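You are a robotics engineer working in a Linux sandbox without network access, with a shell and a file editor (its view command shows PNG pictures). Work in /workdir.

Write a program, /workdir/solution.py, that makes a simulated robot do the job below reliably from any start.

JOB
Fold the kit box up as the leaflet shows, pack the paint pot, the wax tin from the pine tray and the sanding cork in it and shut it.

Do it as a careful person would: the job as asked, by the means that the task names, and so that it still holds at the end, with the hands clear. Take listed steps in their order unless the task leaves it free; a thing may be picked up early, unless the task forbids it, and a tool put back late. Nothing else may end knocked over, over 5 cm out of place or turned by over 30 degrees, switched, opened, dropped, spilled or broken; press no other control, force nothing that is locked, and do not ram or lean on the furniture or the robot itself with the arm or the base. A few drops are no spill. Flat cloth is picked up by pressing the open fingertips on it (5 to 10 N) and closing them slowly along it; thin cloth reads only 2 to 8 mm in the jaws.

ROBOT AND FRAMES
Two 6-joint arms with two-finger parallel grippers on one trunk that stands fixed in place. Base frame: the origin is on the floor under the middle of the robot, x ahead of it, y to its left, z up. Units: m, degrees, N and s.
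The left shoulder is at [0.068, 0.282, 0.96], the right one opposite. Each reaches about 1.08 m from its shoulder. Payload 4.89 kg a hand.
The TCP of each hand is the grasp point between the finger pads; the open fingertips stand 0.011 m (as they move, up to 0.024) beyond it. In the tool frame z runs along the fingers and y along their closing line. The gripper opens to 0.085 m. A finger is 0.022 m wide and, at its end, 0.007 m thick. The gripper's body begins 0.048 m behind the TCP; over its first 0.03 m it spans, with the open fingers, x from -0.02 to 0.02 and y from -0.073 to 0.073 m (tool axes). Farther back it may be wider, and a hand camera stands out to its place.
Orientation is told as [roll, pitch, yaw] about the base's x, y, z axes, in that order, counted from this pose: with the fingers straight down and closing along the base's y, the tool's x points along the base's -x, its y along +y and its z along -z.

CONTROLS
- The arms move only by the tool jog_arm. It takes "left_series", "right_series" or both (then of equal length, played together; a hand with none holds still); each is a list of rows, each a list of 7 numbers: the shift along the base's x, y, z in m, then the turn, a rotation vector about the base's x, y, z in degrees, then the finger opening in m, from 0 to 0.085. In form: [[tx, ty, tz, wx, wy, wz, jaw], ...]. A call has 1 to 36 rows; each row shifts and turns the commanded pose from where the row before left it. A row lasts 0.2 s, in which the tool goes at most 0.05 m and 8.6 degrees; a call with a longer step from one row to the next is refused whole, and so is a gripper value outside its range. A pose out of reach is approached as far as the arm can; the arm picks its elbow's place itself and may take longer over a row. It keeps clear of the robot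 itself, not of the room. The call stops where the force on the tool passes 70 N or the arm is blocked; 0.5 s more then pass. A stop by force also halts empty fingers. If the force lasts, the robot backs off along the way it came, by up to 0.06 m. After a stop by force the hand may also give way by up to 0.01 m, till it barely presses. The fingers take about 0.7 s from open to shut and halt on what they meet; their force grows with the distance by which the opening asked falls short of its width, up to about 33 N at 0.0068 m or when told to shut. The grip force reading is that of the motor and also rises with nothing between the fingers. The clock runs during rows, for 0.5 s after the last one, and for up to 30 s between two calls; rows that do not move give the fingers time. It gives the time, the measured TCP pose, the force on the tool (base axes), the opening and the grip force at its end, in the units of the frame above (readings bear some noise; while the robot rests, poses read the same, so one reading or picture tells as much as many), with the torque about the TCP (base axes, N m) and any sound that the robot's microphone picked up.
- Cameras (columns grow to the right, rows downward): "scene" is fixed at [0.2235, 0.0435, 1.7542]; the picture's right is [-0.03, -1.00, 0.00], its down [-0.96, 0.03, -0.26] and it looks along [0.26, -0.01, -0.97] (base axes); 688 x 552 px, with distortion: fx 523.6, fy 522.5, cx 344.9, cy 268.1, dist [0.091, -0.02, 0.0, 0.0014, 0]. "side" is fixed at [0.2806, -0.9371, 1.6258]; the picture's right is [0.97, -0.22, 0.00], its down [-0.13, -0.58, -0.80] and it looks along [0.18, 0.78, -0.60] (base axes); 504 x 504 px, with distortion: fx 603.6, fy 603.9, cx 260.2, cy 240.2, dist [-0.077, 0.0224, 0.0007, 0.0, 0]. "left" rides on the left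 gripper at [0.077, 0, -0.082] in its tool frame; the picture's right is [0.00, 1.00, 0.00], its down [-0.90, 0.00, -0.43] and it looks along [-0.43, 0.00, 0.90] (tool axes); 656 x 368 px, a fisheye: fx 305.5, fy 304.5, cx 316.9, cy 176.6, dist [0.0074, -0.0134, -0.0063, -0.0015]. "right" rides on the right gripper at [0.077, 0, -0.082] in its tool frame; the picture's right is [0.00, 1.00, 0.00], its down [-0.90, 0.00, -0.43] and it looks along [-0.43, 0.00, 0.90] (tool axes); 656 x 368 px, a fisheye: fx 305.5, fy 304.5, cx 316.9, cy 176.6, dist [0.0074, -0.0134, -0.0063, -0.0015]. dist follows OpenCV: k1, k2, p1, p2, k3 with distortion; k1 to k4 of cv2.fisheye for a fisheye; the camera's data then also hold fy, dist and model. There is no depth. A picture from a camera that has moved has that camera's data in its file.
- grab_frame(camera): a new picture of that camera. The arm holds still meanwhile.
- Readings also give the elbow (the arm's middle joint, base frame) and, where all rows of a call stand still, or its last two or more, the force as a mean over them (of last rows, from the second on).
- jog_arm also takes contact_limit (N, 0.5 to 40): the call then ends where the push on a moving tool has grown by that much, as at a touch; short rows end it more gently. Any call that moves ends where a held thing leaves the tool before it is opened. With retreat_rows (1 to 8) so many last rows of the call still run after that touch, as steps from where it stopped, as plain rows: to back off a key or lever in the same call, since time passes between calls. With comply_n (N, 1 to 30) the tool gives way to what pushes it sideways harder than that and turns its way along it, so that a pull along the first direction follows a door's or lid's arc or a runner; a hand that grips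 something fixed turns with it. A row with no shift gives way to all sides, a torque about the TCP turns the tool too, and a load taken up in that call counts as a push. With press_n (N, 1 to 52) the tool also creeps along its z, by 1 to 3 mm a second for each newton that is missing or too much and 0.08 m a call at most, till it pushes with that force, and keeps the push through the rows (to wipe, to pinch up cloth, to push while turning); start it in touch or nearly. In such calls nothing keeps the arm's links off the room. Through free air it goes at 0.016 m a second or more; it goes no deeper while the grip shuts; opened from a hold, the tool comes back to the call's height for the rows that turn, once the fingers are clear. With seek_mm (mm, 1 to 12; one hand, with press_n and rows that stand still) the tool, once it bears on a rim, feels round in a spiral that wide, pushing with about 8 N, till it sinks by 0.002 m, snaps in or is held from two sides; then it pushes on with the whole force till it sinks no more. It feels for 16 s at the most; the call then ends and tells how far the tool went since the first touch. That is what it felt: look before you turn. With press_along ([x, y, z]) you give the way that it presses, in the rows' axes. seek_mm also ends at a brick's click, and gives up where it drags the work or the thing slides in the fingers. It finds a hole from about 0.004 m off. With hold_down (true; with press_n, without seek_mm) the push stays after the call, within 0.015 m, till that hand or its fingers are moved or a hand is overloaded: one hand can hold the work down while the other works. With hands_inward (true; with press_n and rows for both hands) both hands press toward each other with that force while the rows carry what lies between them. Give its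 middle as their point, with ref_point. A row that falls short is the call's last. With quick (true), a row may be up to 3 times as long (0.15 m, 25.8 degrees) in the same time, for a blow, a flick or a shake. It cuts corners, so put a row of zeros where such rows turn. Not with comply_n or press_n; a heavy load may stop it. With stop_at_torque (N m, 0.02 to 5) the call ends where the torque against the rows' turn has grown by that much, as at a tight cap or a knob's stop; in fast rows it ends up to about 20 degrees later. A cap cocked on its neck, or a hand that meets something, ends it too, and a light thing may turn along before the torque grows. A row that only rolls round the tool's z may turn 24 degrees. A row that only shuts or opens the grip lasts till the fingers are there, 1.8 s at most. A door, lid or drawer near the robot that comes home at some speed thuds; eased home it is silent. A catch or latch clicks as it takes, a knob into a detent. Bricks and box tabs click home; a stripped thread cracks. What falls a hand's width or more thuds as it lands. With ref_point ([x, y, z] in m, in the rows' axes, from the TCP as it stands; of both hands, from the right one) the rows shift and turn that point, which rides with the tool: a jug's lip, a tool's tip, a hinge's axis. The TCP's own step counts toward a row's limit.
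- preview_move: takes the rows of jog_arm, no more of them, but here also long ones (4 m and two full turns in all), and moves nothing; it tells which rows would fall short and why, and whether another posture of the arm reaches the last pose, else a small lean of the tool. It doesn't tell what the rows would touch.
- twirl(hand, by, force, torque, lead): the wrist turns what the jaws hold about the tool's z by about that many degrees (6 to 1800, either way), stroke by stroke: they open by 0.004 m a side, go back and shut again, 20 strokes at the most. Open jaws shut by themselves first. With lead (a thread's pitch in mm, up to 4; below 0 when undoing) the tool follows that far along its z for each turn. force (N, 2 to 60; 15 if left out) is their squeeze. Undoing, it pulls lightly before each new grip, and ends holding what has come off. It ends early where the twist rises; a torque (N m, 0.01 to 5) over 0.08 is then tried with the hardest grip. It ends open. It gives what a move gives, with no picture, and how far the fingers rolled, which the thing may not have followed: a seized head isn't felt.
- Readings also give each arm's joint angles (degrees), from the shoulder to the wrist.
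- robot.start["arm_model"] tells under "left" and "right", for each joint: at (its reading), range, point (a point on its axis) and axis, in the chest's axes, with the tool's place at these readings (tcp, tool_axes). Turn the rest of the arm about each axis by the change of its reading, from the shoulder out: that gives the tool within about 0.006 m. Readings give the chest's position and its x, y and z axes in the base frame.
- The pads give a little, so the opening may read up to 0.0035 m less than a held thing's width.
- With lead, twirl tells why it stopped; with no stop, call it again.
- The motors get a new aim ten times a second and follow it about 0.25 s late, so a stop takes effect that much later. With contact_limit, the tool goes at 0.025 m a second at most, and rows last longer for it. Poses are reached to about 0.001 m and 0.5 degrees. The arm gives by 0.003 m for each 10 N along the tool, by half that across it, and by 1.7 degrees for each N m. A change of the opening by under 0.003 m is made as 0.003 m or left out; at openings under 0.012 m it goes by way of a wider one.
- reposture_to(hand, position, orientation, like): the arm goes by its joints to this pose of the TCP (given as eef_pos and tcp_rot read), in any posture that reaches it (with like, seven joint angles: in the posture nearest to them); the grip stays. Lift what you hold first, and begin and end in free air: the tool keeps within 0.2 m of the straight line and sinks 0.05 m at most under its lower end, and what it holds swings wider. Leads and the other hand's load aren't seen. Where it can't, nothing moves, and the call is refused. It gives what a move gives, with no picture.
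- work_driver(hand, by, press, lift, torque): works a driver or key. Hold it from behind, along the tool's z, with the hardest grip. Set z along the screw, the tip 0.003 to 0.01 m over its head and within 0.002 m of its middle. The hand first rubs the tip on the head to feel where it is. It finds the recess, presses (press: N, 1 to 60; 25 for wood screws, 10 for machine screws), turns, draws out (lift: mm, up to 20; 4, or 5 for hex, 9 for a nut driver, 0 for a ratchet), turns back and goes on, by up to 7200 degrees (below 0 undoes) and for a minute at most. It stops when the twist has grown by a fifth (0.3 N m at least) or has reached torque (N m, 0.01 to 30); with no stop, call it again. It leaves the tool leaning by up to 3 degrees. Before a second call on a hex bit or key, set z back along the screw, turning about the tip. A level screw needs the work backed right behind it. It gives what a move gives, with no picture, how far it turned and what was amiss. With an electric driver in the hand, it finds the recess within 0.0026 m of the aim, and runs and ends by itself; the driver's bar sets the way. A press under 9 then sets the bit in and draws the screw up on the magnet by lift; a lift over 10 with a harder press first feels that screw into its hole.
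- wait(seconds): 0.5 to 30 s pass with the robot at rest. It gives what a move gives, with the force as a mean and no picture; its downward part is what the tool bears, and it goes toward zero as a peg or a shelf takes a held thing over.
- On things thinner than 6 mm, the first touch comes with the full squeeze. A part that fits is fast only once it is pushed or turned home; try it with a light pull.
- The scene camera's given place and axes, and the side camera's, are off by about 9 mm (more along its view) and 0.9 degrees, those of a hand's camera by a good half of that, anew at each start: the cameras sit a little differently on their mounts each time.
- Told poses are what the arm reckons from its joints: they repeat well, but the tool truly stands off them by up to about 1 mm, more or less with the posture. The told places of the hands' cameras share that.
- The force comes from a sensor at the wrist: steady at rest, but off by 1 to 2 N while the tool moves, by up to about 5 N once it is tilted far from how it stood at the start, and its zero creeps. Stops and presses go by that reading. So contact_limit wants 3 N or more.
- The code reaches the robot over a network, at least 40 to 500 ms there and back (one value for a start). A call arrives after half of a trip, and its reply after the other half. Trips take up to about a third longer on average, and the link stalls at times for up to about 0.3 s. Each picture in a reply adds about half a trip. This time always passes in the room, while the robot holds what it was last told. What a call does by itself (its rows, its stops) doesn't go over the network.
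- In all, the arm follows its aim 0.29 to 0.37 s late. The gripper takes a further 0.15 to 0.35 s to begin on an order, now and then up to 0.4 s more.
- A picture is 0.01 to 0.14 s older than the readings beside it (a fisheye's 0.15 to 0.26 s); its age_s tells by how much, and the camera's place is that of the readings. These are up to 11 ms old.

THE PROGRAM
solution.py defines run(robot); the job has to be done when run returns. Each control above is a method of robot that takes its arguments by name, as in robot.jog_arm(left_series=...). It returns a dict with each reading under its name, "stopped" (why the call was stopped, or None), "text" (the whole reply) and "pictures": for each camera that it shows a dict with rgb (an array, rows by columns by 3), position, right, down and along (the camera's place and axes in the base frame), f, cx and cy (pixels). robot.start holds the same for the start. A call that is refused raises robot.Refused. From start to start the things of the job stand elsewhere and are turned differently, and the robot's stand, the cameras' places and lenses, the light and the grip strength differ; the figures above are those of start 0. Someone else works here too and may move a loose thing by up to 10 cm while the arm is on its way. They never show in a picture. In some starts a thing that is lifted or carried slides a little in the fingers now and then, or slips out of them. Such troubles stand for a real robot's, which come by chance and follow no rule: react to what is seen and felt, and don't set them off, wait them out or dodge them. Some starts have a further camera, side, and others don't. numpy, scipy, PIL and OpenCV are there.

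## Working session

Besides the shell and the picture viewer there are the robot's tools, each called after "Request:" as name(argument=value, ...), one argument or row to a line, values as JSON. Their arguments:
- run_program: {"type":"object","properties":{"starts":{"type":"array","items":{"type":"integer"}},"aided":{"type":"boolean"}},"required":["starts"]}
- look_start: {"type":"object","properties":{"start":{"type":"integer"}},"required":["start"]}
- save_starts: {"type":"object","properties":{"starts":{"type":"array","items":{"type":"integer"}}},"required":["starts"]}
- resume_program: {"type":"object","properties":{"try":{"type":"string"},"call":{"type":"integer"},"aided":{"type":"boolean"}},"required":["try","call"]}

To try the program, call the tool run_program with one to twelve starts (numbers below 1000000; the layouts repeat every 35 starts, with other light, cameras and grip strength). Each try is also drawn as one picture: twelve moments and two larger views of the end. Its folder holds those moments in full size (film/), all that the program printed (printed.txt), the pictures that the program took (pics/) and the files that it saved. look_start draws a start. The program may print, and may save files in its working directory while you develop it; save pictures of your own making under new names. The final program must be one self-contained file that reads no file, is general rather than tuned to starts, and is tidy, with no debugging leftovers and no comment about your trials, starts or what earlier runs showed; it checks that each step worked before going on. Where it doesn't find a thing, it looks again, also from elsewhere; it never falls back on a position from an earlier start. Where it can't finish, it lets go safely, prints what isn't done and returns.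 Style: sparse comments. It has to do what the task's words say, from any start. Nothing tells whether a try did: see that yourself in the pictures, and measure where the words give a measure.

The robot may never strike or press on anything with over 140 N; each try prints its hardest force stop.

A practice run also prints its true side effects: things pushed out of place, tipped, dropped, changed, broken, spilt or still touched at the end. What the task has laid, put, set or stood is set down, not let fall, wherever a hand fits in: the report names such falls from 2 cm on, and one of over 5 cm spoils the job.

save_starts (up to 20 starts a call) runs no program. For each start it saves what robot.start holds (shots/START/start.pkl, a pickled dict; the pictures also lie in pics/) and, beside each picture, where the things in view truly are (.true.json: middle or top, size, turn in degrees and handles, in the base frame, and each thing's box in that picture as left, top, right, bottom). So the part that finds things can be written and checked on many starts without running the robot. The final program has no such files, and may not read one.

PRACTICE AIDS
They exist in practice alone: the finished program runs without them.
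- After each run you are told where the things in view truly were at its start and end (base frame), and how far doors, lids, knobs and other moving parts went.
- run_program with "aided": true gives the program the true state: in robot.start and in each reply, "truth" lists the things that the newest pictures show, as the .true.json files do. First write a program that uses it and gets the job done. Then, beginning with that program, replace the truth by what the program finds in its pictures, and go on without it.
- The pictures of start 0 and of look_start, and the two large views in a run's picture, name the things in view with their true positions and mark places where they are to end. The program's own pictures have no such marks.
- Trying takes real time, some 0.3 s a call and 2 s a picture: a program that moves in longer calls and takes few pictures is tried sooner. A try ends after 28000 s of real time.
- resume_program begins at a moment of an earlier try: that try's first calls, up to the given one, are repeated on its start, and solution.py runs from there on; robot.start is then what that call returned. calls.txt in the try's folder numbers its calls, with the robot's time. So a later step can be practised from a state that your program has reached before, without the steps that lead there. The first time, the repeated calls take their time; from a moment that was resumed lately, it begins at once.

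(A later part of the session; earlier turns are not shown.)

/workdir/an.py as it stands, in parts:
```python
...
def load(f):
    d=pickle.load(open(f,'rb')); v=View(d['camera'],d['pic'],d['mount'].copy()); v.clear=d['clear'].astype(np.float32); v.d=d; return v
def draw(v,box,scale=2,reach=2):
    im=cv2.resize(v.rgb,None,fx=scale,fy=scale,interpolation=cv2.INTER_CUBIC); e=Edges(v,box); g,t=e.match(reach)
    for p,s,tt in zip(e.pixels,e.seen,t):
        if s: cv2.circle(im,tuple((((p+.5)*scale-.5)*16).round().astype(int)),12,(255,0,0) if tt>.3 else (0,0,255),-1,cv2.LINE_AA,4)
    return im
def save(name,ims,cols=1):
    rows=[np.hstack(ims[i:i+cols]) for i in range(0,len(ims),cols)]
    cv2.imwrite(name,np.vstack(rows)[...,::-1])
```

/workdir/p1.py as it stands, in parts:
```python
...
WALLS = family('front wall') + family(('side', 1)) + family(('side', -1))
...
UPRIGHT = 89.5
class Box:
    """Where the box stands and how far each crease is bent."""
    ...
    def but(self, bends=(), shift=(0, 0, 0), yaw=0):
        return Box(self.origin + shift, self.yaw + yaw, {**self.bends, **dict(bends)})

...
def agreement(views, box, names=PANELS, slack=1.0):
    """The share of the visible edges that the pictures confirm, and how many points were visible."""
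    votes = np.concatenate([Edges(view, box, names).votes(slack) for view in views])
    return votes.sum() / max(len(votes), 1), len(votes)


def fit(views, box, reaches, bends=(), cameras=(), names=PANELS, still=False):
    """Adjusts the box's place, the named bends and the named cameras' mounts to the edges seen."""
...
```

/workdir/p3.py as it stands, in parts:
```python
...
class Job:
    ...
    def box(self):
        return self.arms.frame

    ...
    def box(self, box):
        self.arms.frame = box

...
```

View /workdir/runs/049_start31/film.png

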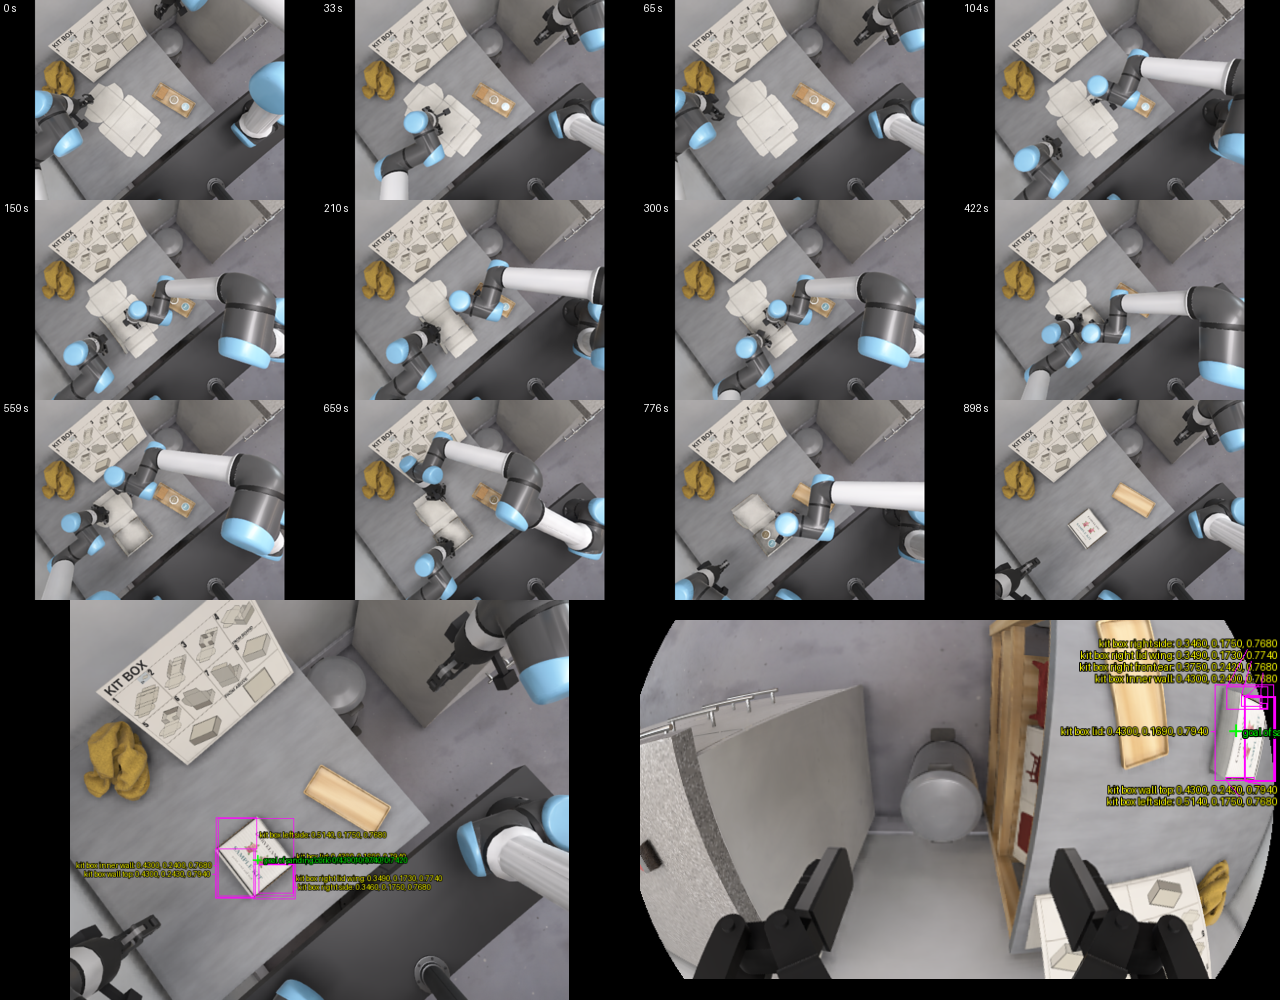

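Request:
run_program(
  starts=[1,3,5,6,7,11,12],
  aided=true,
)

```text
start 1: the program ran to its end; ended at 957 s after 486 calls; force stops 1, the hardest at 70 N; side effects: none; picture: runs/050_start1/film.png
truly, at the start (base frame, m): kit box middle [0.366, 0.197, 0.741], turned -82.0 degrees; paint pot middle [0.407, -0.103, 0.756], turned 119.0 degrees; kit box inside top [0.368, 0.197, 0.742], turned -82.0 degrees; wax tin middle [0.341, -0.14, 0.754], turned 120.0 degrees; sanding cork middle [0.273, -0.178, 0.754], turned 120.0 degrees; kit box lid middle [0.553, 0.222, 0.741], turned to 0.0 degrees (shut 90.0, open 0.0); kit box back wall middle [0.462, 0.21, 0.741], turned to -0.0 degrees (shut 90.0, open 0.0); pine tray middle [0.339, -0.141, 0.746], turned 120.0 degrees; kit box left lid wing middle [0.544, 0.322, 0.741], turned to 0.0 degrees (shut 90.0, open 0.0); kit box left back ear middle [0.447, 0.318, 0.741], turned to 0.0 degrees (shut 90.0, open 0.0); kit box right lid wing middle [0.57, 0.123, 0.741], turned to 0.0 degrees (shut 90.0, open 0.0); kit box lid flap middle [0.641, 0.233, 0.741], turned to 0.0 degrees (shut 90.0, open 0.0); kit box right back ear middle [0.475, 0.101, 0.741], turned to 0.0 degrees (shut 90.0, open 0.0); kit box left side middle [0.352, 0.306, 0.741], turned to -0.0 degrees (shut 90.0, open 0.0); kit box right side middle [0.381, 0.088, 0.741], turned to -0.0 degrees (shut 90.0, open 0.0); box leaflet middle [0.867, -0.017, 0.873], turned -95.0 degrees
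truly, at the end (base frame, m): kit box middle [0.43, 0.174, 0.741], turned -180.0 degrees; paint pot middle [0.461, 0.204, 0.754], turned 30.0 degrees; kit box inside top [0.43, 0.173, 0.742], turned -180.0 degrees; wax tin middle [0.459, 0.141, 0.752], turned 29.0 degrees; sanding cork middle [0.398, 0.174, 0.752], turned 90.0 degrees; kit box wall top middle [0.43, 0.242, 0.794], turned to 84.5 degrees (shut 90.0, open 0.0); kit box front wall middle [0.43, 0.244, 0.768], turned to 89.5 degrees (shut 90.0, open 0.0); kit box inner wall middle [0.43, 0.239, 0.768], turned to 94.7 degrees (shut 90.0, open 0.0); kit box lid flap middle [0.43, 0.236, 0.769], turned to 86.7 degrees (shut 90.0, open 0.0); kit box left front ear middle [0.484, 0.242, 0.768], turned to 89.6 degrees (shut 90.0, open 0.0); kit box right front ear middle [0.375, 0.242, 0.768], turned to 89.6 degrees (shut 90.0, open 0.0); kit box lid middle [0.43, 0.169, 0.793], turned to 93.2 degrees (shut 90.0, open 0.0); kit box left lid wing middle [0.51, 0.172, 0.772], turned to 88.0 degrees (shut 90.0, open 0.0); kit box right lid wing middle [0.349, 0.172, 0.772], turned to 88.0 degrees (shut 90.0, open 0.0); kit box left side middle [0.514, 0.175, 0.768], turned to 89.4 degrees (shut 90.0, open 0.0); kit box right side middle [0.346, 0.174, 0.768], turned to 89.4 degrees (shut 90.0, open 0.0)
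truly, parts that move: kit box lid turns from 90 (shut) to 0 (open) degrees: 0 at the start, -2.4 to 93.2 on the way, 93.2 at the end; kit box back wall turns from 90 (shut) to 0 (open) degrees: -0 at the start, -0.5 to 90.5 on the way, 87.8 at the end; kit box left lid wing turns from 90 (shut) to 0 (open) degrees: 0 at the start, 0 to 145.5 on the way, 88 at the end; kit box left back ear turns from 90 (shut) to 0 (open) degrees: 0 at the start, -19.6 to 155.8 on the way, 89.5 at the end; kit box right lid wing turns from 90 (shut) to 0 (open) degrees: 0 at the start, 0 to 145.5 on the way, 88 at the end; kit box lid flap turns from 90 (shut) to 0 (open) degrees: 0 at the start, 0 to 108.7 on the way, 86.7 at the end; kit box right back ear turns from 90 (shut) to 0 (open) degrees: 0 at the start, -22.6 to 153.9 on the way, 89.5 at the end; kit box left side turns from 90 (shut) to 0 (open) degrees: -0 at the start, -0 to 146.2 on the way, 89.4 at the end
Trouble with laying it out: stopped in row 9 (left hand): the force on the tool passed its limit at 70 N (the readings are from after the stop); the commanded pose is now the measured one
The box is folded, packed and shut.

start 3: the program ran to its end; ended at 869 s after 467 calls; force stops 0; side effects: none; picture: runs/050_start3/film.png
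truly, at the start (base frame, m): kit box middle [0.51, 0.127, 0.741], turned -43.0 degrees; paint pot middle [0.36, -0.136, 0.756], turned -100.0 degrees; kit box inside top [0.511, 0.128, 0.742], turned -43.0 degrees; wax tin middle [0.435, -0.149, 0.754], turned -100.0 degrees; sanding cork middle [0.512, -0.163, 0.754], turned -100.0 degrees; kit box back wall middle [0.576, 0.198, 0.741], turned to -0.0 degrees (shut 90.0, open 0.0); kit box right side middle [0.591, 0.052, 0.741], turned to -0.0 degrees (shut 90.0, open 0.0); kit box right back ear middle [0.656, 0.122, 0.741], turned to 0.0 degrees (shut 90.0, open 0.0); kit box front wall middle [0.445, 0.057, 0.741], turned to -0.0 degrees (shut 90.0, open 0.0); kit box left side middle [0.43, 0.203, 0.741], turned to -0.0 degrees (shut 90.0, open 0.0); kit box right front ear middle [0.525, -0.018, 0.741], turned to -0.0 degrees (shut 90.0, open 0.0); kit box wall top middle [0.425, 0.036, 0.741], turned to -0.0 degrees (shut 90.0, open 0.0); kit box left back ear middle [0.495, 0.272, 0.741], turned to 0.0 degrees (shut 90.0, open 0.0); kit box lid middle [0.639, 0.265, 0.741], turned to 0.0 degrees (shut 90.0, open 0.0); kit box inner wall middle [0.406, 0.015, 0.741], turned to 0.0 degrees (shut 90.0, open 0.0); kit box left front ear middle [0.364, 0.132, 0.741], turned to -0.0 degrees (shut 90.0, open 0.0)
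truly, at the end (base frame, m): kit box middle [0.429, 0.175, 0.741], turned 180.0 degrees; paint pot middle [0.461, 0.201, 0.754], turned 170.0 degrees; kit box inside top [0.429, 0.173, 0.742], turned 180.0 degrees; wax tin middle [0.46, 0.141, 0.752], turned 170.0 degrees; sanding cork middle [0.397, 0.172, 0.752], turned 90.0 degrees; kit box wall top middle [0.43, 0.242, 0.794], turned to 83.6 degrees (shut 90.0, open 0.0); kit box lid flap middle [0.43, 0.236, 0.773], turned to 88.2 degrees (shut 90.0, open 0.0); kit box front wall middle [0.43, 0.244, 0.768], turned to 89.5 degrees (shut 90.0, open 0.0); kit box inner wall middle [0.43, 0.239, 0.768], turned to 95.6 degrees (shut 90.0, open 0.0); kit box right front ear middle [0.375, 0.242, 0.768], turned to 89.6 degrees (shut 90.0, open 0.0); kit box left front ear middle [0.485, 0.242, 0.768], turned to 89.6 degrees (shut 90.0, open 0.0); kit box lid middle [0.429, 0.169, 0.795], turned to 91.6 degrees (shut 90.0, open 0.0); kit box right lid wing middle [0.349, 0.173, 0.774], turned to 88.0 degrees (shut 90.0, open 0.0); kit box left lid wing middle [0.51, 0.172, 0.774], turned to 88.0 degrees (shut 90.0, open 0.0); kit box right side middle [0.346, 0.175, 0.768], turned to 89.2 degrees (shut 90.0, open 0.0); kit box left side middle [0.513, 0.174, 0.768], turned to 89.2 degrees (shut 90.0, open 0.0)
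truly, parts that move: kit box back wall turns from 90 (shut) to 0 (open) degrees: -0 at the start, -0.1 to 90.5 on the way, 87.8 at the end; kit box right side turns from 90 (shut) to 0 (open) degrees: -0 at the start, -0 to 146.5 on the way, 89.2 at the end; kit box right back ear turns from 90 (shut) to 0 (open) degrees: 0 at the start, -20.5 to 154.6 on the way, 89.5 at the end; kit box front wall turns from 90 (shut) to 0 (open) degrees: -0 at the start, -0 to 90.5 on the way, 89.5 at the end; kit box left side turns from 90 (shut) to 0 (open) degrees: -0 at the start, -0 to 144.9 on the way, 89.2 at the end; kit box right front ear turns from 90 (shut) to 0 (open) degrees: -0 at the start, -20.5 to 154.6 on the way, 89.6 at the end; kit box wall top turns from 90 (shut) to 0 (open) degrees: -0 at the start, -0 to 87.9 on the way, 83.6 at the end; kit box left back ear turns from 90 (shut) to 0 (open) degrees: 0 at the start, -14.5 to 155.7 on the way, 89.5 at the end
The box is folded, packed and shut.

start 5: the program ran to its end; ended at 1794 s after 873 calls; force stops 2, the hardest at 70 N; side effects: none; picture: runs/050_start5/film.png
truly, at the start (base frame, m): kit box middle [0.472, 0.185, 0.741], turned -108.0 degrees; paint pot middle [0.4, -0.187, 0.756], turned -46.0 degrees; kit box inside top [0.473, 0.184, 0.742], turned -108.0 degrees; wax tin middle [0.455, -0.134, 0.754], turned -46.0 degrees; sanding cork middle [0.511, -0.081, 0.754], turned -46.0 degrees; pine tray middle [0.456, -0.133, 0.746], turned -46.0 degrees; kit box left lid wing middle [0.685, 0.221, 0.741], turned to 0.0 degrees (shut 90.0, open 0.0); kit box left back ear middle [0.596, 0.26, 0.741], turned to 0.0 degrees (shut 90.0, open 0.0); kit box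 right lid wing middle [0.624, 0.03, 0.741], turned to 0.0 degrees (shut 90.0, open 0.0); kit box right back ear middle [0.529, 0.051, 0.741], turned to 0.0 degrees (shut 90.0, open 0.0); kit box lid middle [0.651, 0.127, 0.741], turned to 0.0 degrees (shut 90.0, open 0.0); kit box left side middle [0.505, 0.29, 0.741], turned to -0.0 degrees (shut 90.0, open 0.0); kit box back wall middle [0.563, 0.155, 0.741], turned to -0.0 degrees (shut 90.0, open 0.0); kit box right side middle [0.438, 0.08, 0.741], turned to -0.0 degrees (shut 90.0, open 0.0); kit box lid flap middle [0.735, 0.1, 0.741], turned to 0.0 degrees (shut 90.0, open 0.0); yellow t-shirt middle [0.989, 0.306, 0.775], its own corners (two of the hem, then the upper outer ends) [[1.013, 0.246, 0.741], [0.966, 0.297, 0.741], [1.0, 0.412, 0.741], [1.028, 0.33, 0.741]], the middle of its top edge [1.01, 0.322, 0.817], 17% lying open
truly, at the end (base frame, m): kit box middle [0.567, 0.149, 0.741], turned -96.0 degrees; paint pot middle [0.4, -0.187, 0.756], turned -46.0 degrees; kit box inside top [0.568, 0.149, 0.742], turned -96.0 degrees; wax tin middle [0.455, -0.134, 0.754], turned -46.0 degrees; sanding cork middle [0.511, -0.081, 0.754], turned -46.0 degrees; kit box wall top middle [0.499, 0.156, 0.794], turned to 89.8 degrees (shut 90.0, open 0.0); kit box left side middle [0.576, 0.232, 0.768], turned to 89.5 degrees (shut 90.0, open 0.0); kit box front wall middle [0.497, 0.156, 0.768], turned to 89.5 degrees (shut 90.0, open 0.0); kit box inner wall middle [0.502, 0.156, 0.768], turned to 89.4 degrees (shut 90.0, open 0.0); kit box left back ear middle [0.641, 0.197, 0.768], turned to 87.3 degrees (shut 90.0, open 0.0); pine tray middle [0.456, -0.133, 0.746], turned -46.0 degrees
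truly, parts that move: kit box left lid wing turns from 90 (shut) to 0 (open) degrees: 0 at the start, 0 to 1.4 on the way, 1.2 at the end; kit box left back ear turns from 90 (shut) to 0 (open) degrees: 0 at the start, -19.7 to 155.4 on the way, 87.3 at the end; kit box right lid wing turns from 90 (shut) to 0 (open) degrees: 0 at the start, 0 to 0 on the way, 0 at the end; kit box right back ear turns from 90 (shut) to 0 (open) degrees: 0 at the start, -16.9 to 154.6 on the way, 86.7 at the end; kit box lid turns from 90 (shut) to 0 (open) degrees: 0 at the start, 0 to 0.5 on the way, 0.1 at the end; kit box left side turns from 90 (shut) to 0 (open) degrees: -0 at the start, -0 to 146.2 on the way, 89.5 at the end; kit box back wall turns from 90 (shut) to 0 (open) degrees: -0 at the start, -1.3 to 0.3 on the way, -0 at the end; kit box right side turns from 90 (shut) to 0 (open) degrees: -0 at the start, -0 to 145.3 on the way, 89.4 at the end
Trouble with locking the front wall: the tabs did not lock
Trouble with locking the front wall: stopped in row 20 (left hand): the force on the tool passed its limit at 70 N (the readings are from after the stop); the commanded pose is now the measured one
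Trouble with locking the front wall: stopped in row 20 (left hand): the force on the tool passed its limit at 70 N (the readings are from after the stop); the commanded pose is now the measured one
Trouble with locking the front wall: the tabs did not lock
Not done: locking the front wall, folding the flap and wings, raising the back wall, packing, shutting the lid.

start 6: the program ran to its end; ended at 957 s after 464 calls; force stops 0; side effects: none; picture: runs/050_start6/film.png
truly, at the start (base frame, m): kit box middle [0.531, 0.136, 0.741], turned -109.0 degrees; paint pot middle [0.347, -0.055, 0.756], turned -102.0 degrees; kit box inside top [0.532, 0.135, 0.742], turned -109.0 degrees; wax tin middle [0.421, -0.071, 0.754], turned -102.0 degrees; sanding cork middle [0.497, -0.088, 0.754], turned -102.0 degrees; kit box left front ear middle [0.474, 0.271, 0.741], turned to -0.0 degrees (shut 90.0, open 0.0); kit box left side middle [0.566, 0.24, 0.741], turned to -0.0 degrees (shut 90.0, open 0.0); kit box front wall middle [0.44, 0.166, 0.741], turned to -0.0 degrees (shut 90.0, open 0.0); kit box wall top middle [0.412, 0.176, 0.741], turned to -0.0 degrees (shut 90.0, open 0.0); kit box inner wall middle [0.385, 0.185, 0.741], turned to 0.0 degrees (shut 90.0, open 0.0); kit box left back ear middle [0.656, 0.21, 0.741], turned to 0.0 degrees (shut 90.0, open 0.0); kit box back wall middle [0.622, 0.105, 0.741], turned to -0.0 degrees (shut 90.0, open 0.0); kit box right front ear middle [0.405, 0.062, 0.741], turned to -0.0 degrees (shut 90.0, open 0.0); kit box right side middle [0.496, 0.031, 0.741], turned to -0.0 degrees (shut 90.0, open 0.0); kit box left lid wing middle [0.745, 0.17, 0.741], turned to 0.0 degrees (shut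 90.0, open 0.0); kit box right lid wing middle [0.681, -0.02, 0.741], turned to 0.0 degrees (shut 90.0, open 0.0)
truly, at the end (base frame, m): kit box middle [0.431, 0.175, 0.741], turned -180.0 degrees; paint pot middle [0.464, 0.205, 0.754], turned 168.0 degrees; kit box inside top [0.431, 0.174, 0.742], turned -180.0 degrees; wax tin middle [0.462, 0.143, 0.752], turned 168.0 degrees; sanding cork middle [0.4, 0.174, 0.752], turned 91.0 degrees; kit box wall top middle [0.431, 0.242, 0.794], turned to 83.9 degrees (shut 90.0, open 0.0); kit box lid flap middle [0.431, 0.236, 0.773], turned to 88.1 degrees (shut 90.0, open 0.0); kit box front wall middle [0.431, 0.245, 0.768], turned to 89.5 degrees (shut 90.0, open 0.0); kit box inner wall middle [0.431, 0.24, 0.768], turned to 95.3 degrees (shut 90.0, open 0.0); kit box right front ear middle [0.377, 0.242, 0.768], turned to 89.6 degrees (shut 90.0, open 0.0); kit box left front ear middle [0.486, 0.242, 0.768], turned to 89.6 degrees (shut 90.0, open 0.0); kit box lid middle [0.431, 0.169, 0.795], turned to 91.6 degrees (shut 90.0, open 0.0); kit box right lid wing middle [0.351, 0.173, 0.774], turned to 88.0 degrees (shut 90.0, open 0.0); kit box left lid wing middle [0.512, 0.173, 0.774], turned to 88.0 degrees (shut 90.0, open 0.0); kit box right side middle [0.348, 0.174, 0.768], turned to 89.2 degrees (shut 90.0, open 0.0); kit box left side middle [0.515, 0.175, 0.768], turned to 89.2 degrees (shut 90.0, open 0.0)
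truly, parts that move: kit box left front ear turns from 90 (shut) to 0 (open) degrees: -0 at the start, -19.8 to 153.8 on the way, 89.6 at the end; kit box left side turns from 90 (shut) to 0 (open) degrees: -0 at the start, -0 to 146.2 on the way, 89.2 at the end; kit box front wall turns from 90 (shut) to 0 (open) degrees: -0 at the start, -0.1 to 90.5 on the way, 89.5 at the end; kit box wall top turns from 90 (shut) to 0 (open) degrees: -0 at the start, -0 to 87.2 on the way, 83.9 at the end; kit box inner wall turns from 90 (shut) to 0 (open) degrees: 0 at the start, 0 to 129 on the way, 95.3 at the end; kit box left back ear turns from 90 (shut) to 0 (open) degrees: 0 at the start, -19.7 to 154.5 on the way, 89.5 at the end; kit box back wall turns from 90 (shut) to 0 (open) degrees: -0 at the start, -0.3 to 90.5 on the way, 87.7 at the end; kit box right front ear turns from 90 (shut) to 0 (open) degrees: -0 at the start, -19.1 to 155.5 on the way, 89.6 at the end
The box is folded, packed and shut.

start 7: the program ran to its end; ended at 888 s after 464 calls; force stops 0; side effects: none; picture: runs/050_start7/film.png
truly, at the start (base frame, m): kit box middle [0.443, 0.192, 0.741], turned -61.0 degrees; paint pot middle [0.279, -0.15, 0.756], turned -68.0 degrees; kit box inside top [0.445, 0.192, 0.742], turned -61.0 degrees; wax tin middle [0.349, -0.121, 0.754], turned -68.0 degrees; sanding cork middle [0.422, -0.091, 0.754], turned -68.0 degrees; kit box back wall middle [0.527, 0.239, 0.741], turned to -0.0 degrees (shut 90.0, open 0.0); kit box left back ear middle [0.473, 0.334, 0.741], turned to 0.0 degrees (shut 90.0, open 0.0); kit box lid middle [0.608, 0.284, 0.741], turned to 0.0 degrees (shut 90.0, open 0.0); kit box left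 lid wing middle [0.562, 0.373, 0.741], turned to 0.0 degrees (shut 90.0, open 0.0); kit box left side middle [0.39, 0.288, 0.741], turned to -0.0 degrees (shut 90.0, open 0.0); kit box right back ear middle [0.58, 0.143, 0.741], turned to 0.0 degrees (shut 90.0, open 0.0); kit box right lid wing middle [0.66, 0.199, 0.741], turned to 0.0 degrees (shut 90.0, open 0.0); kit box lid flap middle [0.685, 0.328, 0.741], turned to 0.0 degrees (shut 90.0, open 0.0); kit box right side middle [0.497, 0.096, 0.741], turned to -0.0 degrees (shut 90.0, open 0.0); kit box front wall middle [0.36, 0.145, 0.741], turned to -0.0 degrees (shut 90.0, open 0.0); kit box left front ear middle [0.306, 0.24, 0.741], turned to -0.0 degrees (shut 90.0, open 0.0)
truly, at the end (base frame, m): kit box middle [0.43, 0.175, 0.741], turned -179.0 degrees; kit box inside top [0.43, 0.173, 0.742], turned -179.0 degrees; wax tin middle [0.46, 0.144, 0.752], turned -157.0 degrees; sanding cork middle [0.398, 0.174, 0.752], turned -89.0 degrees; kit box wall top middle [0.429, 0.242, 0.794], turned to 85.2 degrees (shut 90.0, open 0.0); kit box lid flap middle [0.429, 0.236, 0.774], turned to 88.3 degrees (shut 90.0, open 0.0); kit box front wall middle [0.429, 0.244, 0.768], turned to 89.5 degrees (shut 90.0, open 0.0); kit box inner wall middle [0.429, 0.239, 0.768], turned to 94.0 degrees (shut 90.0, open 0.0); kit box left front ear middle [0.484, 0.242, 0.768], turned to 89.6 degrees (shut 90.0, open 0.0); kit box right front ear middle [0.374, 0.241, 0.768], turned to 89.6 degrees (shut 90.0, open 0.0); kit box lid middle [0.43, 0.169, 0.795], turned to 91.4 degrees (shut 90.0, open 0.0); kit box left lid wing middle [0.51, 0.173, 0.775], turned to 88.0 degrees (shut 90.0, open 0.0); kit box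 right lid wing middle [0.349, 0.172, 0.775], turned to 88.0 degrees (shut 90.0, open 0.0); kit box left side middle [0.514, 0.175, 0.768], turned to 89.2 degrees (shut 90.0, open 0.0); kit box right side middle [0.346, 0.174, 0.768], turned to 89.2 degrees (shut 90.0, open 0.0); kit box back wall middle [0.43, 0.104, 0.768], turned to 87.7 degrees (shut 90.0, open 0.0)
truly, parts that move: kit box back wall turns from 90 (shut) to 0 (open) degrees: -0 at the start, -0.1 to 90.5 on the way, 87.7 at the end; kit box left back ear turns from 90 (shut) to 0 (open) degrees: 0 at the start, -17.7 to 153 on the way, 89.5 at the end; kit box lid turns from 90 (shut) to 0 (open) degrees: 0 at the start, -4.5 to 91.4 on the way, 91.4 at the end; kit box left lid wing turns from 90 (shut) to 0 (open) degrees: 0 at the start, 0 to 145.7 on the way, 88 at the end; kit box left side turns from 90 (shut) to 0 (open) degrees: -0 at the start, -0 to 145.5 on the way, 89.2 at the end; kit box right back ear turns from 90 (shut) to 0 (open) degrees: 0 at the start, -18 to 154.7 on the way, 89.5 at the end; kit box right lid wing turns from 90 (shut) to 0 (open) degrees: 0 at the start, 0 to 146.5 on the way, 88 at the end; kit box lid flap turns from 90 (shut) to 0 (open) degrees: 0 at the start, 0 to 109.3 on the way, 88.3 at the end
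The box is folded, packed and shut.

start 11: the program ran to its end; ended at 911 s after 463 calls; force stops 0; side effects: none; picture: runs/050_start11/film.png
truly, at the start (base frame, m): kit box middle [0.396, 0.184, 0.741], turned -123.0 degrees; paint pot middle [0.314, -0.063, 0.756], turned -134.0 degrees; kit box inside top [0.397, 0.184, 0.742], turned -123.0 degrees; wax tin middle [0.369, -0.116, 0.754], turned -134.0 degrees; sanding cork middle [0.425, -0.17, 0.754], turned -134.0 degrees; kit box left lid wing middle [0.612, 0.162, 0.741], turned to 0.0 degrees (shut 90.0, open 0.0); kit box left back ear middle [0.536, 0.223, 0.741], turned to 0.0 degrees (shut 90.0, open 0.0); kit box lid middle [0.553, 0.08, 0.741], turned to 0.0 degrees (shut 90.0, open 0.0); kit box lid flap middle [0.627, 0.032, 0.741], turned to 0.0 degrees (shut 90.0, open 0.0); kit box right lid wing middle [0.501, -0.005, 0.741], turned to 0.0 degrees (shut 90.0, open 0.0); box leaflet middle [0.844, -0.025, 0.873], turned -89.0 degrees; yellow t-shirt middle [0.889, 0.306, 0.775], its own corners (two of the hem, then the upper outer ends) [[0.913, 0.246, 0.741], [0.866, 0.297, 0.741], [0.9, 0.412, 0.741], [0.928, 0.33, 0.741]], the middle of its top edge [0.91, 0.322, 0.817], 17% lying open; kit box back wall middle [0.476, 0.131, 0.741], turned to -0.0 degrees (shut 90.0, open 0.0); kit box left side middle [0.456, 0.276, 0.741], turned to -0.0 degrees (shut 90.0, open 0.0); pine tray middle [0.37, -0.117, 0.746], turned -134.0 degrees; kit box right back ear middle [0.415, 0.04, 0.741], turned to 0.0 degrees (shut 90.0, open 0.0)
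truly, at the end (base frame, m): kit box middle [0.431, 0.174, 0.741], turned -180.0 degrees; paint pot middle [0.462, 0.203, 0.754], turned 146.0 degrees; kit box inside top [0.431, 0.173, 0.742], turned -180.0 degrees; wax tin middle [0.46, 0.143, 0.752], turned 146.0 degrees; sanding cork middle [0.398, 0.172, 0.752], turned 90.0 degrees; kit box wall top middle [0.431, 0.241, 0.794], turned to 83.5 degrees (shut 90.0, open 0.0); kit box front wall middle [0.431, 0.244, 0.768], turned to 89.5 degrees (shut 90.0, open 0.0); kit box lid flap middle [0.431, 0.235, 0.771], turned to 87.3 degrees (shut 90.0, open 0.0); kit box inner wall middle [0.431, 0.239, 0.768], turned to 95.7 degrees (shut 90.0, open 0.0); kit box right front ear middle [0.377, 0.241, 0.768], turned to 89.6 degrees (shut 90.0, open 0.0); kit box left front ear middle [0.486, 0.241, 0.768], turned to 89.6 degrees (shut 90.0, open 0.0); kit box lid middle [0.431, 0.168, 0.794], turned to 92.6 degrees (shut 90.0, open 0.0); kit box right lid wing middle [0.351, 0.172, 0.773], turned to 88.0 degrees (shut 90.0, open 0.0); kit box left lid wing middle [0.512, 0.172, 0.773], turned to 88.0 degrees (shut 90.0, open 0.0); kit box right side middle [0.348, 0.174, 0.768], turned to 89.3 degrees (shut 90.0, open 0.0); kit box left side middle [0.515, 0.174, 0.768], turned to 89.3 degrees (shut 90.0, open 0.0)
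truly, parts that move: kit box left lid wing turns from 90 (shut) to 0 (open) degrees: 0 at the start, 0 to 145.7 on the way, 88 at the end; kit box left back ear turns from 90 (shut) to 0 (open) degrees: 0 at the start, -19 to 154.6 on the way, 89.5 at the end; kit box lid turns from 90 (shut) to 0 (open) degrees: 0 at the start, -1.5 to 92.6 on the way, 92.6 at the end; kit box lid flap turns from 90 (shut) to 0 (open) degrees: 0 at the start, 0 to 110.1 on the way, 87.3 at the end; kit box right lid wing turns from 90 (shut) to 0 (open) degrees: 0 at the start, 0 to 146.1 on the way, 88 at the end; kit box back wall turns from 90 (shut) to 0 (open) degrees: -0 at the start, -0.1 to 90.5 on the way, 87.7 at the end; kit box left side turns from 90 (shut) to 0 (open) degrees: -0 at the start, -0 to 146 on the way, 89.3 at the end; kit box right back ear turns from 90 (shut) to 0 (open) degrees: 0 at the start, -17 to 157 on the way, 89.5 at the end
The box is folded, packed and shut.

start 12: the program ran to its end; ended at 879 s after 462 calls; force stops 0; side effects: none; picture: runs/050_start12/film.png
truly, at the start (base frame, m): kit box middle [0.437, 0.197, 0.741], turned -68.0 degrees; paint pot middle [0.457, -0.176, 0.756], turned 41.0 degrees; kit box inside top [0.438, 0.198, 0.742], turned -68.0 degrees; wax tin middle [0.407, -0.119, 0.754], turned 41.0 degrees; sanding cork middle [0.356, -0.06, 0.754], turned 41.0 degrees; kit box left lid wing middle [0.577, 0.362, 0.741], turned to 0.0 degrees (shut 90.0, open 0.0); kit box lid middle [0.612, 0.268, 0.741], turned to 0.0 degrees (shut 90.0, open 0.0); kit box lid flap middle [0.694, 0.301, 0.741], turned to 0.0 degrees (shut 90.0, open 0.0); kit box left back ear middle [0.484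, 0.335, 0.741], turned to 0.0 degrees (shut 90.0, open 0.0); kit box back wall middle [0.526, 0.233, 0.741], turned to -0.0 degrees (shut 90.0, open 0.0); kit box right lid wing middle [0.653, 0.177, 0.741], turned to 0.0 degrees (shut 90.0, open 0.0); kit box right back ear middle [0.567, 0.131, 0.741], turned to 0.0 degrees (shut 90.0, open 0.0); kit box left side middle [0.396, 0.299, 0.741], turned to -0.0 degrees (shut 90.0, open 0.0); pine tray middle [0.406, -0.117, 0.746], turned 41.0 degrees; yellow t-shirt middle [0.889, 0.306, 0.775], its own corners (two of the hem, then the upper outer ends) [[0.913, 0.246, 0.741], [0.866, 0.297, 0.741], [0.9, 0.412, 0.741], [0.928, 0.33, 0.741]], the middle of its top edge [0.91, 0.322, 0.817], 17% lying open; kit box right side middle [0.479, 0.095, 0.741], turned to -0.0 degrees (shut 90.0, open 0.0)
truly, at the end (base frame, m): kit box middle [0.431, 0.174, 0.741], turned -180.0 degrees; paint pot middle [0.464, 0.201, 0.754], turned -34.0 degrees; kit box inside top [0.431, 0.172, 0.742], turned -180.0 degrees; wax tin middle [0.461, 0.14, 0.752], turned -33.0 degrees; sanding cork middle [0.401, 0.174, 0.752], turned -90.0 degrees; kit box wall top middle [0.431, 0.241, 0.794], turned to 84.4 degrees (shut 90.0, open 0.0); kit box front wall middle [0.431, 0.244, 0.768], turned to 89.5 degrees (shut 90.0, open 0.0); kit box lid flap middle [0.431, 0.235, 0.771], turned to 87.4 degrees (shut 90.0, open 0.0); kit box inner wall middle [0.431, 0.238, 0.768], turned to 94.7 degrees (shut 90.0, open 0.0); kit box right front ear middle [0.377, 0.241, 0.768], turned to 89.6 degrees (shut 90.0, open 0.0); kit box left front ear middle [0.486, 0.241, 0.768], turned to 89.6 degrees (shut 90.0, open 0.0); kit box lid middle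 [0.431, 0.168, 0.794], turned to 92.5 degrees (shut 90.0, open 0.0); kit box right lid wing middle [0.351, 0.171, 0.773], turned to 88.0 degrees (shut 90.0, open 0.0); kit box left lid wing middle [0.512, 0.172, 0.773], turned to 88.0 degrees (shut 90.0, open 0.0); kit box right side middle [0.347, 0.173, 0.768], turned to 89.3 degrees (shut 90.0, open 0.0); kit box left side middle [0.515, 0.174, 0.768], turned to 89.3 degrees (shut 90.0, open 0.0)
truly, parts that move: kit box left lid wing turns from 90 (shut) to 0 (open) degrees: 0 at the start, 0 to 146.8 on the way, 88 at the end; kit box lid turns from 90 (shut) to 0 (open) degrees: 0 at the start, -1.7 to 92.5 on the way, 92.5 at the end; kit box lid flap turns from 90 (shut) to 0 (open) degrees: 0 at the start, 0 to 109.9 on the way, 87.4 at the end; kit box left back ear turns from 90 (shut) to 0 (open) degrees: 0 at the start, -20.7 to 154.7 on the way, 89.5 at the end; kit box back wall turns from 90 (shut) to 0 (open) degrees: -0 at the start, -0.2 to 90.5 on the way, 87.7 at the end; kit box right lid wing turns from 90 (shut) to 0 (open) degrees: 0 at the start, 0 to 147.1 on the way, 88 at the end; kit box right back ear turns from 90 (shut) to 0 (open) degrees: 0 at the start, -19.6 to 155.4 on the way, 89.5 at the end; kit box left side turns from 90 (shut) to 0 (open) degrees: -0 at the start, -0 to 146.6 on the way, 89.3 at the end
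The box is folded, packed and shut.
```

```bash
cd /workdir; sed -n '/turn_ears_in/,$p' runs/050_start5/log.txt | cut -c1-230 | head -60; echo; head -12 runs/050_start1/log.txt | cut -c1-250
```

```text
[184 385s] == turn_ears_in
[228 480s] jog_arm  ['heard: click, click']
[441 908s] TROUBLE in lock_front the tabs did not lock tips [ 18.  232.3 169.5] [-67.4 -42.6  14.4] open 0.0 26.5 []
[445 920s] -- let_go
[455 934s] overl 558,154,-4 err -2.1,-1.1,0.3 front=50(90) top=27(92) inner=69(87)
[455 934s] -- locate
[455 934s] -- recover
[461 943s] overl 558,151,-3 err -1.9,-4.4,1.2 front=50(90) top=27(92) inner=69(87)
[472 963s] overl 524,159,-2 err -0.1,-2.8,0.4 front=50(90) top=27(92) inner=69(87)
[520 1065s] jog_arm stopped in row 20 (left hand): the force on the tool passed its limit at 70 N (the readings are from after the []
[520 1065s] TROUBLE in roll_front stopped in row 20 (left hand): the force on the tool passed its limit at 70 N (the readings are from after the stop); the commanded pose is now the measured one tips [37.1 10.6  2.8] [-68.  -41.2 
[524 1077s] -- let_go
[530 1085s] overl 531,159,-2 err 0.4,-2.1,0.0 front=88(90) top=29(87) inner=66(92) eLf=93(90) sR=90(90)
[530 1085s] -- locate
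[530 1085s] -- recover
[543 1118s] jog_arm stopped in row 20 (left hand): the force on the tool passed its limit at 70 N (the readings are from after the []
[543 1118s] TROUBLE in roll_front stopped in row 20 (left hand): the force on the tool passed its limit at 70 N (the readings are from after the stop); the commanded pose is now the measured one tips [37.  11.2  2.7] [-68.  -42.6 
[547 1131s] -- let_go
[553 1139s] overl 535,159,-1 err 0.9,-2.0,0.6 top=29(86) inner=66(94)
[553 1139s] -- locate
[553 1139s] -- recover
[869 1783s] TROUBLE in lock_front the tabs did not lock tips [  8.  231.9 168.9] [-66.2 -41.5  13.3] open 0.0 26.5 []
[873 1794s] -- let_go

[6 9s] overl 363,197,7 err -2.5,0.5,-0.7
[6 9s] -- locate
[12 20s] overl 364,198,7 err -2.2,0.8,-0.7
[27 41s] calib 365,196,7 err -1.0,-0.8,-0.6
[27 41s] left [-2.1  0.1  5.2 -0.1  0.4 -0. ] z 739.9
[29 45s] == survey
[35 52s] overl 365,196,7 err -1.4,-1.3,-0.6
[40 64s] jog_arm stopped in row 9 (left hand): the force on the tool passed its limit at 70 N (the readings are from after the  []
[40 64s] TROUBLE in drag stopped in row 9 (left hand): the force on the tool passed its limit at 70 N (the readings are from after the stop); the commanded pose is now the measured one tips [ 39.6 -20.6   1.4] [   5.9 -620.8  320. ] open 85.5 85.1 []
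[45 75s] -- let_go
[51 82s] overl 395,187,6 err -1.6,-1.4,-0.5
[51 82s] -- locate
```

```bash
cd /workdir && cat an.py && ls runs/050_start5/ | tr '\n' ' ' && cat t7.py | head -40
```

```text
import pickle,glob,sys
exec(open('p1.py').read())
np.set_printoptions(suppress=True,precision=2,linewidth=200)
def load(f):
    d=pickle.load(open(f,'rb')); v=View(d['camera'],d['pic'],d['mount'].copy()); v.clear=d['clear'].astype(np.float32); v.d=d; return v
def draw(v,box,scale=2,reach=2):
    im=cv2.resize(v.rgb,None,fx=scale,fy=scale,interpolation=cv2.INTER_CUBIC); e=Edges(v,box); g,t=e.match(reach)
    for p,s,tt in zip(e.pixels,e.seen,t):
        if s: cv2.circle(im,tuple((((p+.5)*scale-.5)*16).round().astype(int)),12,(255,0,0) if tt>.3 else (0,0,255),-1,cv2.LINE_AA,4)
    return im
def save(name,ims,cols=1):
    rows=[np.hstack(ims[i:i+cols]) for i in range(0,len(ims),cols)]
    cv2.imwrite(name,np.vstack(rows)[...,::-1])
calls.txt film film.png log.txt pics printed.txt solution.py state_lay_out.pkl state_raise_sides.pkl state_survey.pkl state_turn_ears_in.pkl v002.pkl v006.pkl v012.pkl v015.pkl v018.pkl v021.pkl v024.pkl v027.pkl v029.pkl v031.pkl v035.pkl v046.pkl v051.pkl v054.pkl v057.pkl v060.pkl v063.pkl v066.pkl v078.pkl v090.pkl v097.pkl v110.pkl v122.pkl v129.pkl v139.pkl v156.pkl v167.pkl v184.pkl v191.pkl v206.pkl v213.pkl v238.pkl v271.pkl v306.pkl v341.pkl v376.pkl v410.pkl v447.pkl v448.pkl v451.pkl v455.pkl v457.pkl v461.pkl v472.pkl v478.pkl v513.pkl v526.pkl v530.pkl v536.pkl v549.pkl v553.pkl v559.pkl v592.pkl v627.pkl v663.pkl v698.pkl v731.pkl v767.pkl v802.pkl v838.pkl from an import *
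v=load('runs/040_start25/v133.pkl'); box=Box(*v.d['box'])
x,y=box.origin[:2]; steps=span(-130,130,7.2)
b=fit([v],find_box(v,box,x+steps,y+steps,box.yaw+span(-24,24,2.4),6),(3,2))
print(repr(b.origin.tolist()),repr(b.yaw))
v=load('runs/040_start25/v129.pkl'); print(find_tray(v,box.origin[2]).tolist())
```

```bash
cd /workdir && cat > t8.py <<'EOF'
from an import *
import glob
ims=[]
for f in sorted(glob.glob('runs/0[45][0-9]_start*/v*.pkl')):
    if int(f[5:8])<47: continue
    d=pickle.load(open(f,'rb'))
    if d['by']!='measure_front': continue
    v=load(f); box=Box(*d['box']); t=Box(*d['true'])
    rolled=fit([v],box.but(dict.fromkeys(WALLS,UPRIGHT)),(10,4,2))
    a=agreement([v],rolled,['wall top']); b=agreement([v],rolled)
    print(f[5:],'true',round(t.bends['front wall']),round(t.bends['wall top']+t.bends['inner wall']),'top %.2f %d all %.2f %d'%(*a,*b),(rolled.origin-t.origin)[:2].round(1))
    if '050_start5/' in f and len(ims)<2 and t.bends['front wall']>85: ims.append(draw(v,rolled))
save('a.png',ims)
EOF
python3 t8.py
```

```text
047_start23/v255.pkl true 0 0 top 0.32 80 all 0.63 282 [ 1.9 -3.8]
047_start23/v270.pkl true 0 25 top 0.33 80 all 0.67 280 [ 1.6 -3.9]
047_start23/v277.pkl true 48 28 top 0.28 80 all 0.64 281 [ 1.8 -3.7]
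047_start23/v295.pkl true 90 179 top 0.60 80 all 0.78 287 [0.5 0.1]
047_start25/v206.pkl true 0 0 top 0.30 80 all 0.64 280 [ 2.7 -2.4]
047_start25/v221.pkl true 0 25 top 0.30 80 all 0.68 267 [ 2.6 -2.5]
047_start25/v228.pkl true 48 27 top 0.29 80 all 0.66 276 [ 2.9 -2.4]
047_start25/v246.pkl true 90 179 top 0.74 80 all 0.83 281 [ 0.  -0.2]
048_start14/v220.pkl true 0 0 top 0.33 80 all 0.63 278 [ 1.1 -2.3]
048_start14/v236.pkl true 0 28 top 0.32 80 all 0.69 264 [ 0.3 -2. ]
048_start14/v243.pkl true 45 31 top 0.33 80 all 0.67 268 [ 0.2 -1.8]
048_start14/v261.pkl true 90 179 top 0.73 80 all 0.84 279 [-0.1 -0.2]
048_start2/v200.pkl true 0 0 top 0.36 80 all 0.63 281 [-0.6 -2.7]
048_start2/v217.pkl true 0 29 top 0.34 80 all 0.68 274 [ 0.2 -2.6]
048_start2/v224.pkl true 46 30 top 0.33 80 all 0.65 281 [ 0.1 -2.4]
048_start2/v243.pkl true 90 179 top 0.73 80 all 0.83 286 [-0.7  0.5]
048_start8/v200.pkl true 0 0 top 0.29 80 all 0.60 283 [ 0.9 -3. ]
048_start8/v216.pkl true 0 29 top 0.28 80 all 0.64 281 [ 1.4 -3. ]
048_start8/v223.pkl true 46 31 top 0.23 80 all 0.61 280 [ 1.9 -3.1]
048_start8/v241.pkl true 90 179 top 0.72 80 all 0.77 288 [-1.   0.2]
048_start9/v226.pkl true 0 0 top 0.34 80 all 0.63 294 [ 0.9 -4. ]
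048_start9/v241.pkl true 0 31 top 0.35 80 all 0.69 282 [ 1.5 -4.2]
048_start9/v248.pkl true 46 33 top 0.30 80 all 0.66 284 [ 2.3 -5.2]
048_start9/v266.pkl true 90 179 top 0.73 80 all 0.80 294 [ 0.7 -2. ]
049_start10/v220.pkl true 0 0 top 0.31 80 all 0.61 278 [ 1.4 -2.3]
049_start10/v237.pkl true 0 29 top 0.31 80 all 0.68 270 [ 2.6 -2.8]
049_start10/v244.pkl true 47 31 top 0.26 80 all 0.65 271 [ 2.4 -2.6]
049_start10/v262.pkl true 90 179 top 0.69 80 all 0.75 279 [0.2 0.7]
049_start13/v207.pkl true 0 0 top 0.31 80 all 0.61 290 [ 1.6 -2.5]
049_start13/v222.pkl true 0 28 top 0.33 80 all 0.68 273 [ 1.4 -2.7]
049_start13/v229.pkl true 48 30 top 0.29 80 all 0.65 273 [ 1.6 -2.7]
049_start13/v247.pkl true 90 179 top 0.56 80 all 0.76 290 [0.1 0.3]
049_start30/v220.pkl true 0 0 top 0.32 80 all 0.59 279 [-0.6 -3.7]
049_start30/v239.pkl true 0 28 top 0.37 80 all 0.68 267 [ 0.3 -3.7]
049_start30/v246.pkl true 47 30 top 0.27 80 all 0.64 273 [-0.3 -4. ]
049_start30/v265.pkl true 90 179 top 0.72 80 all 0.79 282 [-0.3 -1. ]
049_start31/v188.pkl true 0 0 top 0.32 80 all 0.66 279 [ 1.8 -2.7]
049_start31/v205.pkl true 0 26 top 0.32 80 all 0.72 277 [ 1.5 -2.8]
049_start31/v212.pkl true 47 28 top 0.29 80 all 0.68 286 [ 2.1 -2.7]
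049_start31/v230.pkl true 90 179 top 0.77 80 all 0.83 285 [ 0.4 -0.9]
049_start34/v190.pkl true 0 0 top 0.34 80 all 0.62 294 [-0.4 -4. ]
049_start34/v206.pkl true 0 30 top 0.38 80 all 0.68 283 [-0.3 -3.9]
049_start34/v213.pkl true 45 33 top 0.36 80 all 0.65 286 [ 0.1 -3.7]
049_start34/v237.pkl true 90 179 top 0.72 80 all 0.79 295 [-1.2 -0.4]
049_start4/v209.pkl true 0 0 top 0.32 80 all 0.61 279 [ 1.7 -2.2]
049_start4/v224.pkl true 0 28 top 0.31 80 all 0.67 270 [ 2.1 -2.3]
049_start4/v231.pkl true 46 31 top 0.30 80 all 0.64 272 [ 0.7 -2.6]
049_start4/v249.pkl true 90 179 top 0.72 80 all 0.80 284 [0.6 0.2]
050_start1/v209.pkl true 0 0 top 0.34 80 all 0.65 276 [ 1.  -2.5]
050_start1/v226.pkl true 0 30 top 0.32 80 all 0.73 265 [ 1.4 -2.5]
050_start1/v233.pkl true 48 32 top 0.32 80 all 0.69 268 [ 1.7 -2.4]
050_start1/v251.pkl true 90 179 top 0.75 80 all 0.81 279 [ 0.2 -0.4]
050_start11/v187.pkl true 0 0 top 0.32 80 all 0.63 283 [ 2.1 -4.2]
050_start11/v203.pkl true 0 27 top 0.31 80 all 0.66 282 [ 2.4 -4.2]
050_start11/v210.pkl true 48 29 top 0.27 80 all 0.63 284 [ 2.5 -4.1]
050_start11/v228.pkl true 90 179 top 0.70 80 all 0.79 293 [ 1.1 -0.1]
050_start12/v187.pkl true 0 0 top 0.26 80 all 0.58 279 [ 2.8 -1.7]
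050_start12/v204.pkl true 0 29 top 0.26 80 all 0.64 268 [ 2.6 -1.7]
050_start12/v211.pkl true 48 31 top 0.24 80 all 0.61 275 [ 3.1 -1.7]
050_start12/v229.pkl true 90 179 top 0.60 80 all 0.72 282 [1.6 0.8]
050_start3/v192.pkl true 0 0 top 0.31 80 all 0.63 282 [ 1.  -2.6]
050_start3/v207.pkl true 0 30 top 0.33 80 all 0.69 274 [ 1.7 -2.7]
050_start3/v214.pkl true 47 32 top 0.27 80 all 0.65 275 [ 2.2 -2.8]
050_start3/v232.pkl true 90 179 top 0.75 80 all 0.86 287 [0.2 0.1]
050_start5/v191.pkl true 0 0 top 0.30 80 all 0.64 275 [ 4.7 -3. ]
050_start5/v206.pkl true 0 28 top 0.31 80 all 0.69 270 [ 5.  -3.1]
050_start5/v213.pkl true 48 30 top 0.29 80 all 0.68 272 [ 4.3 -3.1]
050_start5/v238.pkl true 90 179 top 0.24 80 all 0.68 280 [ 3.9 -0.4]
050_start5/v271.pkl true 90 179 top 0.28 80 all 0.69 281 [ 3.6 -1. ]
050_start5/v306.pkl true 90 179 top 0.05 80 all 0.63 281 [ 4.9 -0.7]
050_start5/v341.pkl true 90 179 top 0.02 80 all 0.62 282 [ 4.5 -0.6]
050_start5/v376.pkl true 90 179 top 0.38 80 all 0.72 283 [ 4.  -0.5]
050_start5/v410.pkl true 90 179 top 0.74 80 all 0.80 283 [ 2.2 -1.1]
050_start5/v478.pkl true 90 179 top 0.41 80 all 0.73 284 [ 3.4 -0.8]
050_start5/v513.pkl true 90 179 top 0.09 80 all 0.64 283 [ 3.6 -1.2]
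050_start5/v536.pkl true 90 179 top 0.12 80 all 0.66 284 [ 4.5 -1.3]
050_start5/v559.pkl true 90 179 top 0.11 80 all 0.64 284 [ 4.4 -1.1]
050_start5/v592.pkl true 90 179 top 0.05 80 all 0.64 280 [ 5.  -1.2]
050_start5/v627.pkl true 90 179 top 0.76 80 all 0.80 281 [ 1.9 -0.6]
050_start5/v663.pkl true 90 179 top 0.04 80 all 0.63 283 [ 4.5 -1.2]
050_start5/v698.pkl true 90 179 top 0.07 80 all 0.64 284 [ 3.8 -1.1]
050_start5/v731.pkl true 90 179 top 0.77 80 all 0.81 281 [ 2.5 -0.8]
050_start5/v767.pkl true 90 179 top 0.76 80 all 0.80 281 [ 1.6 -1.1]
050_start5/v802.pkl true 90 179 top 0.78 80 all 0.80 280 [ 1.9 -0.6]
050_start5/v838.pkl true 90 179 top 0.77 80 all 0.80 280 [ 1.3 -1.3]
050_start6/v189.pkl true 0 0 top 0.34 80 all 0.66 286 [ 1.1 -2.9]
050_start6/v205.pkl true 0 35 top 0.35 80 all 0.72 285 [ 1.2 -3.3]
050_start6/v212.pkl true 42 36 top 0.34 80 all 0.69 288 [ 0.8 -2.9]
050_start6/v230.pkl true 90 179 top 0.73 80 all 0.81 295 [ 0.5 -0.9]
050_start7/v188.pkl true 0 0 top 0.31 80 all 0.61 280 [ 1.1 -2.6]
050_start7/v205.pkl true 0 29 top 0.31 80 all 0.68 272 [ 1.  -2.3]
050_start7/v212.pkl true 44 32 top 0.30 80 all 0.65 282 [ 1.  -2.1]
050_start7/v230.pkl true 90 179 top 0.75 80 all 0.83 283 [-1.1 -0.1]
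```

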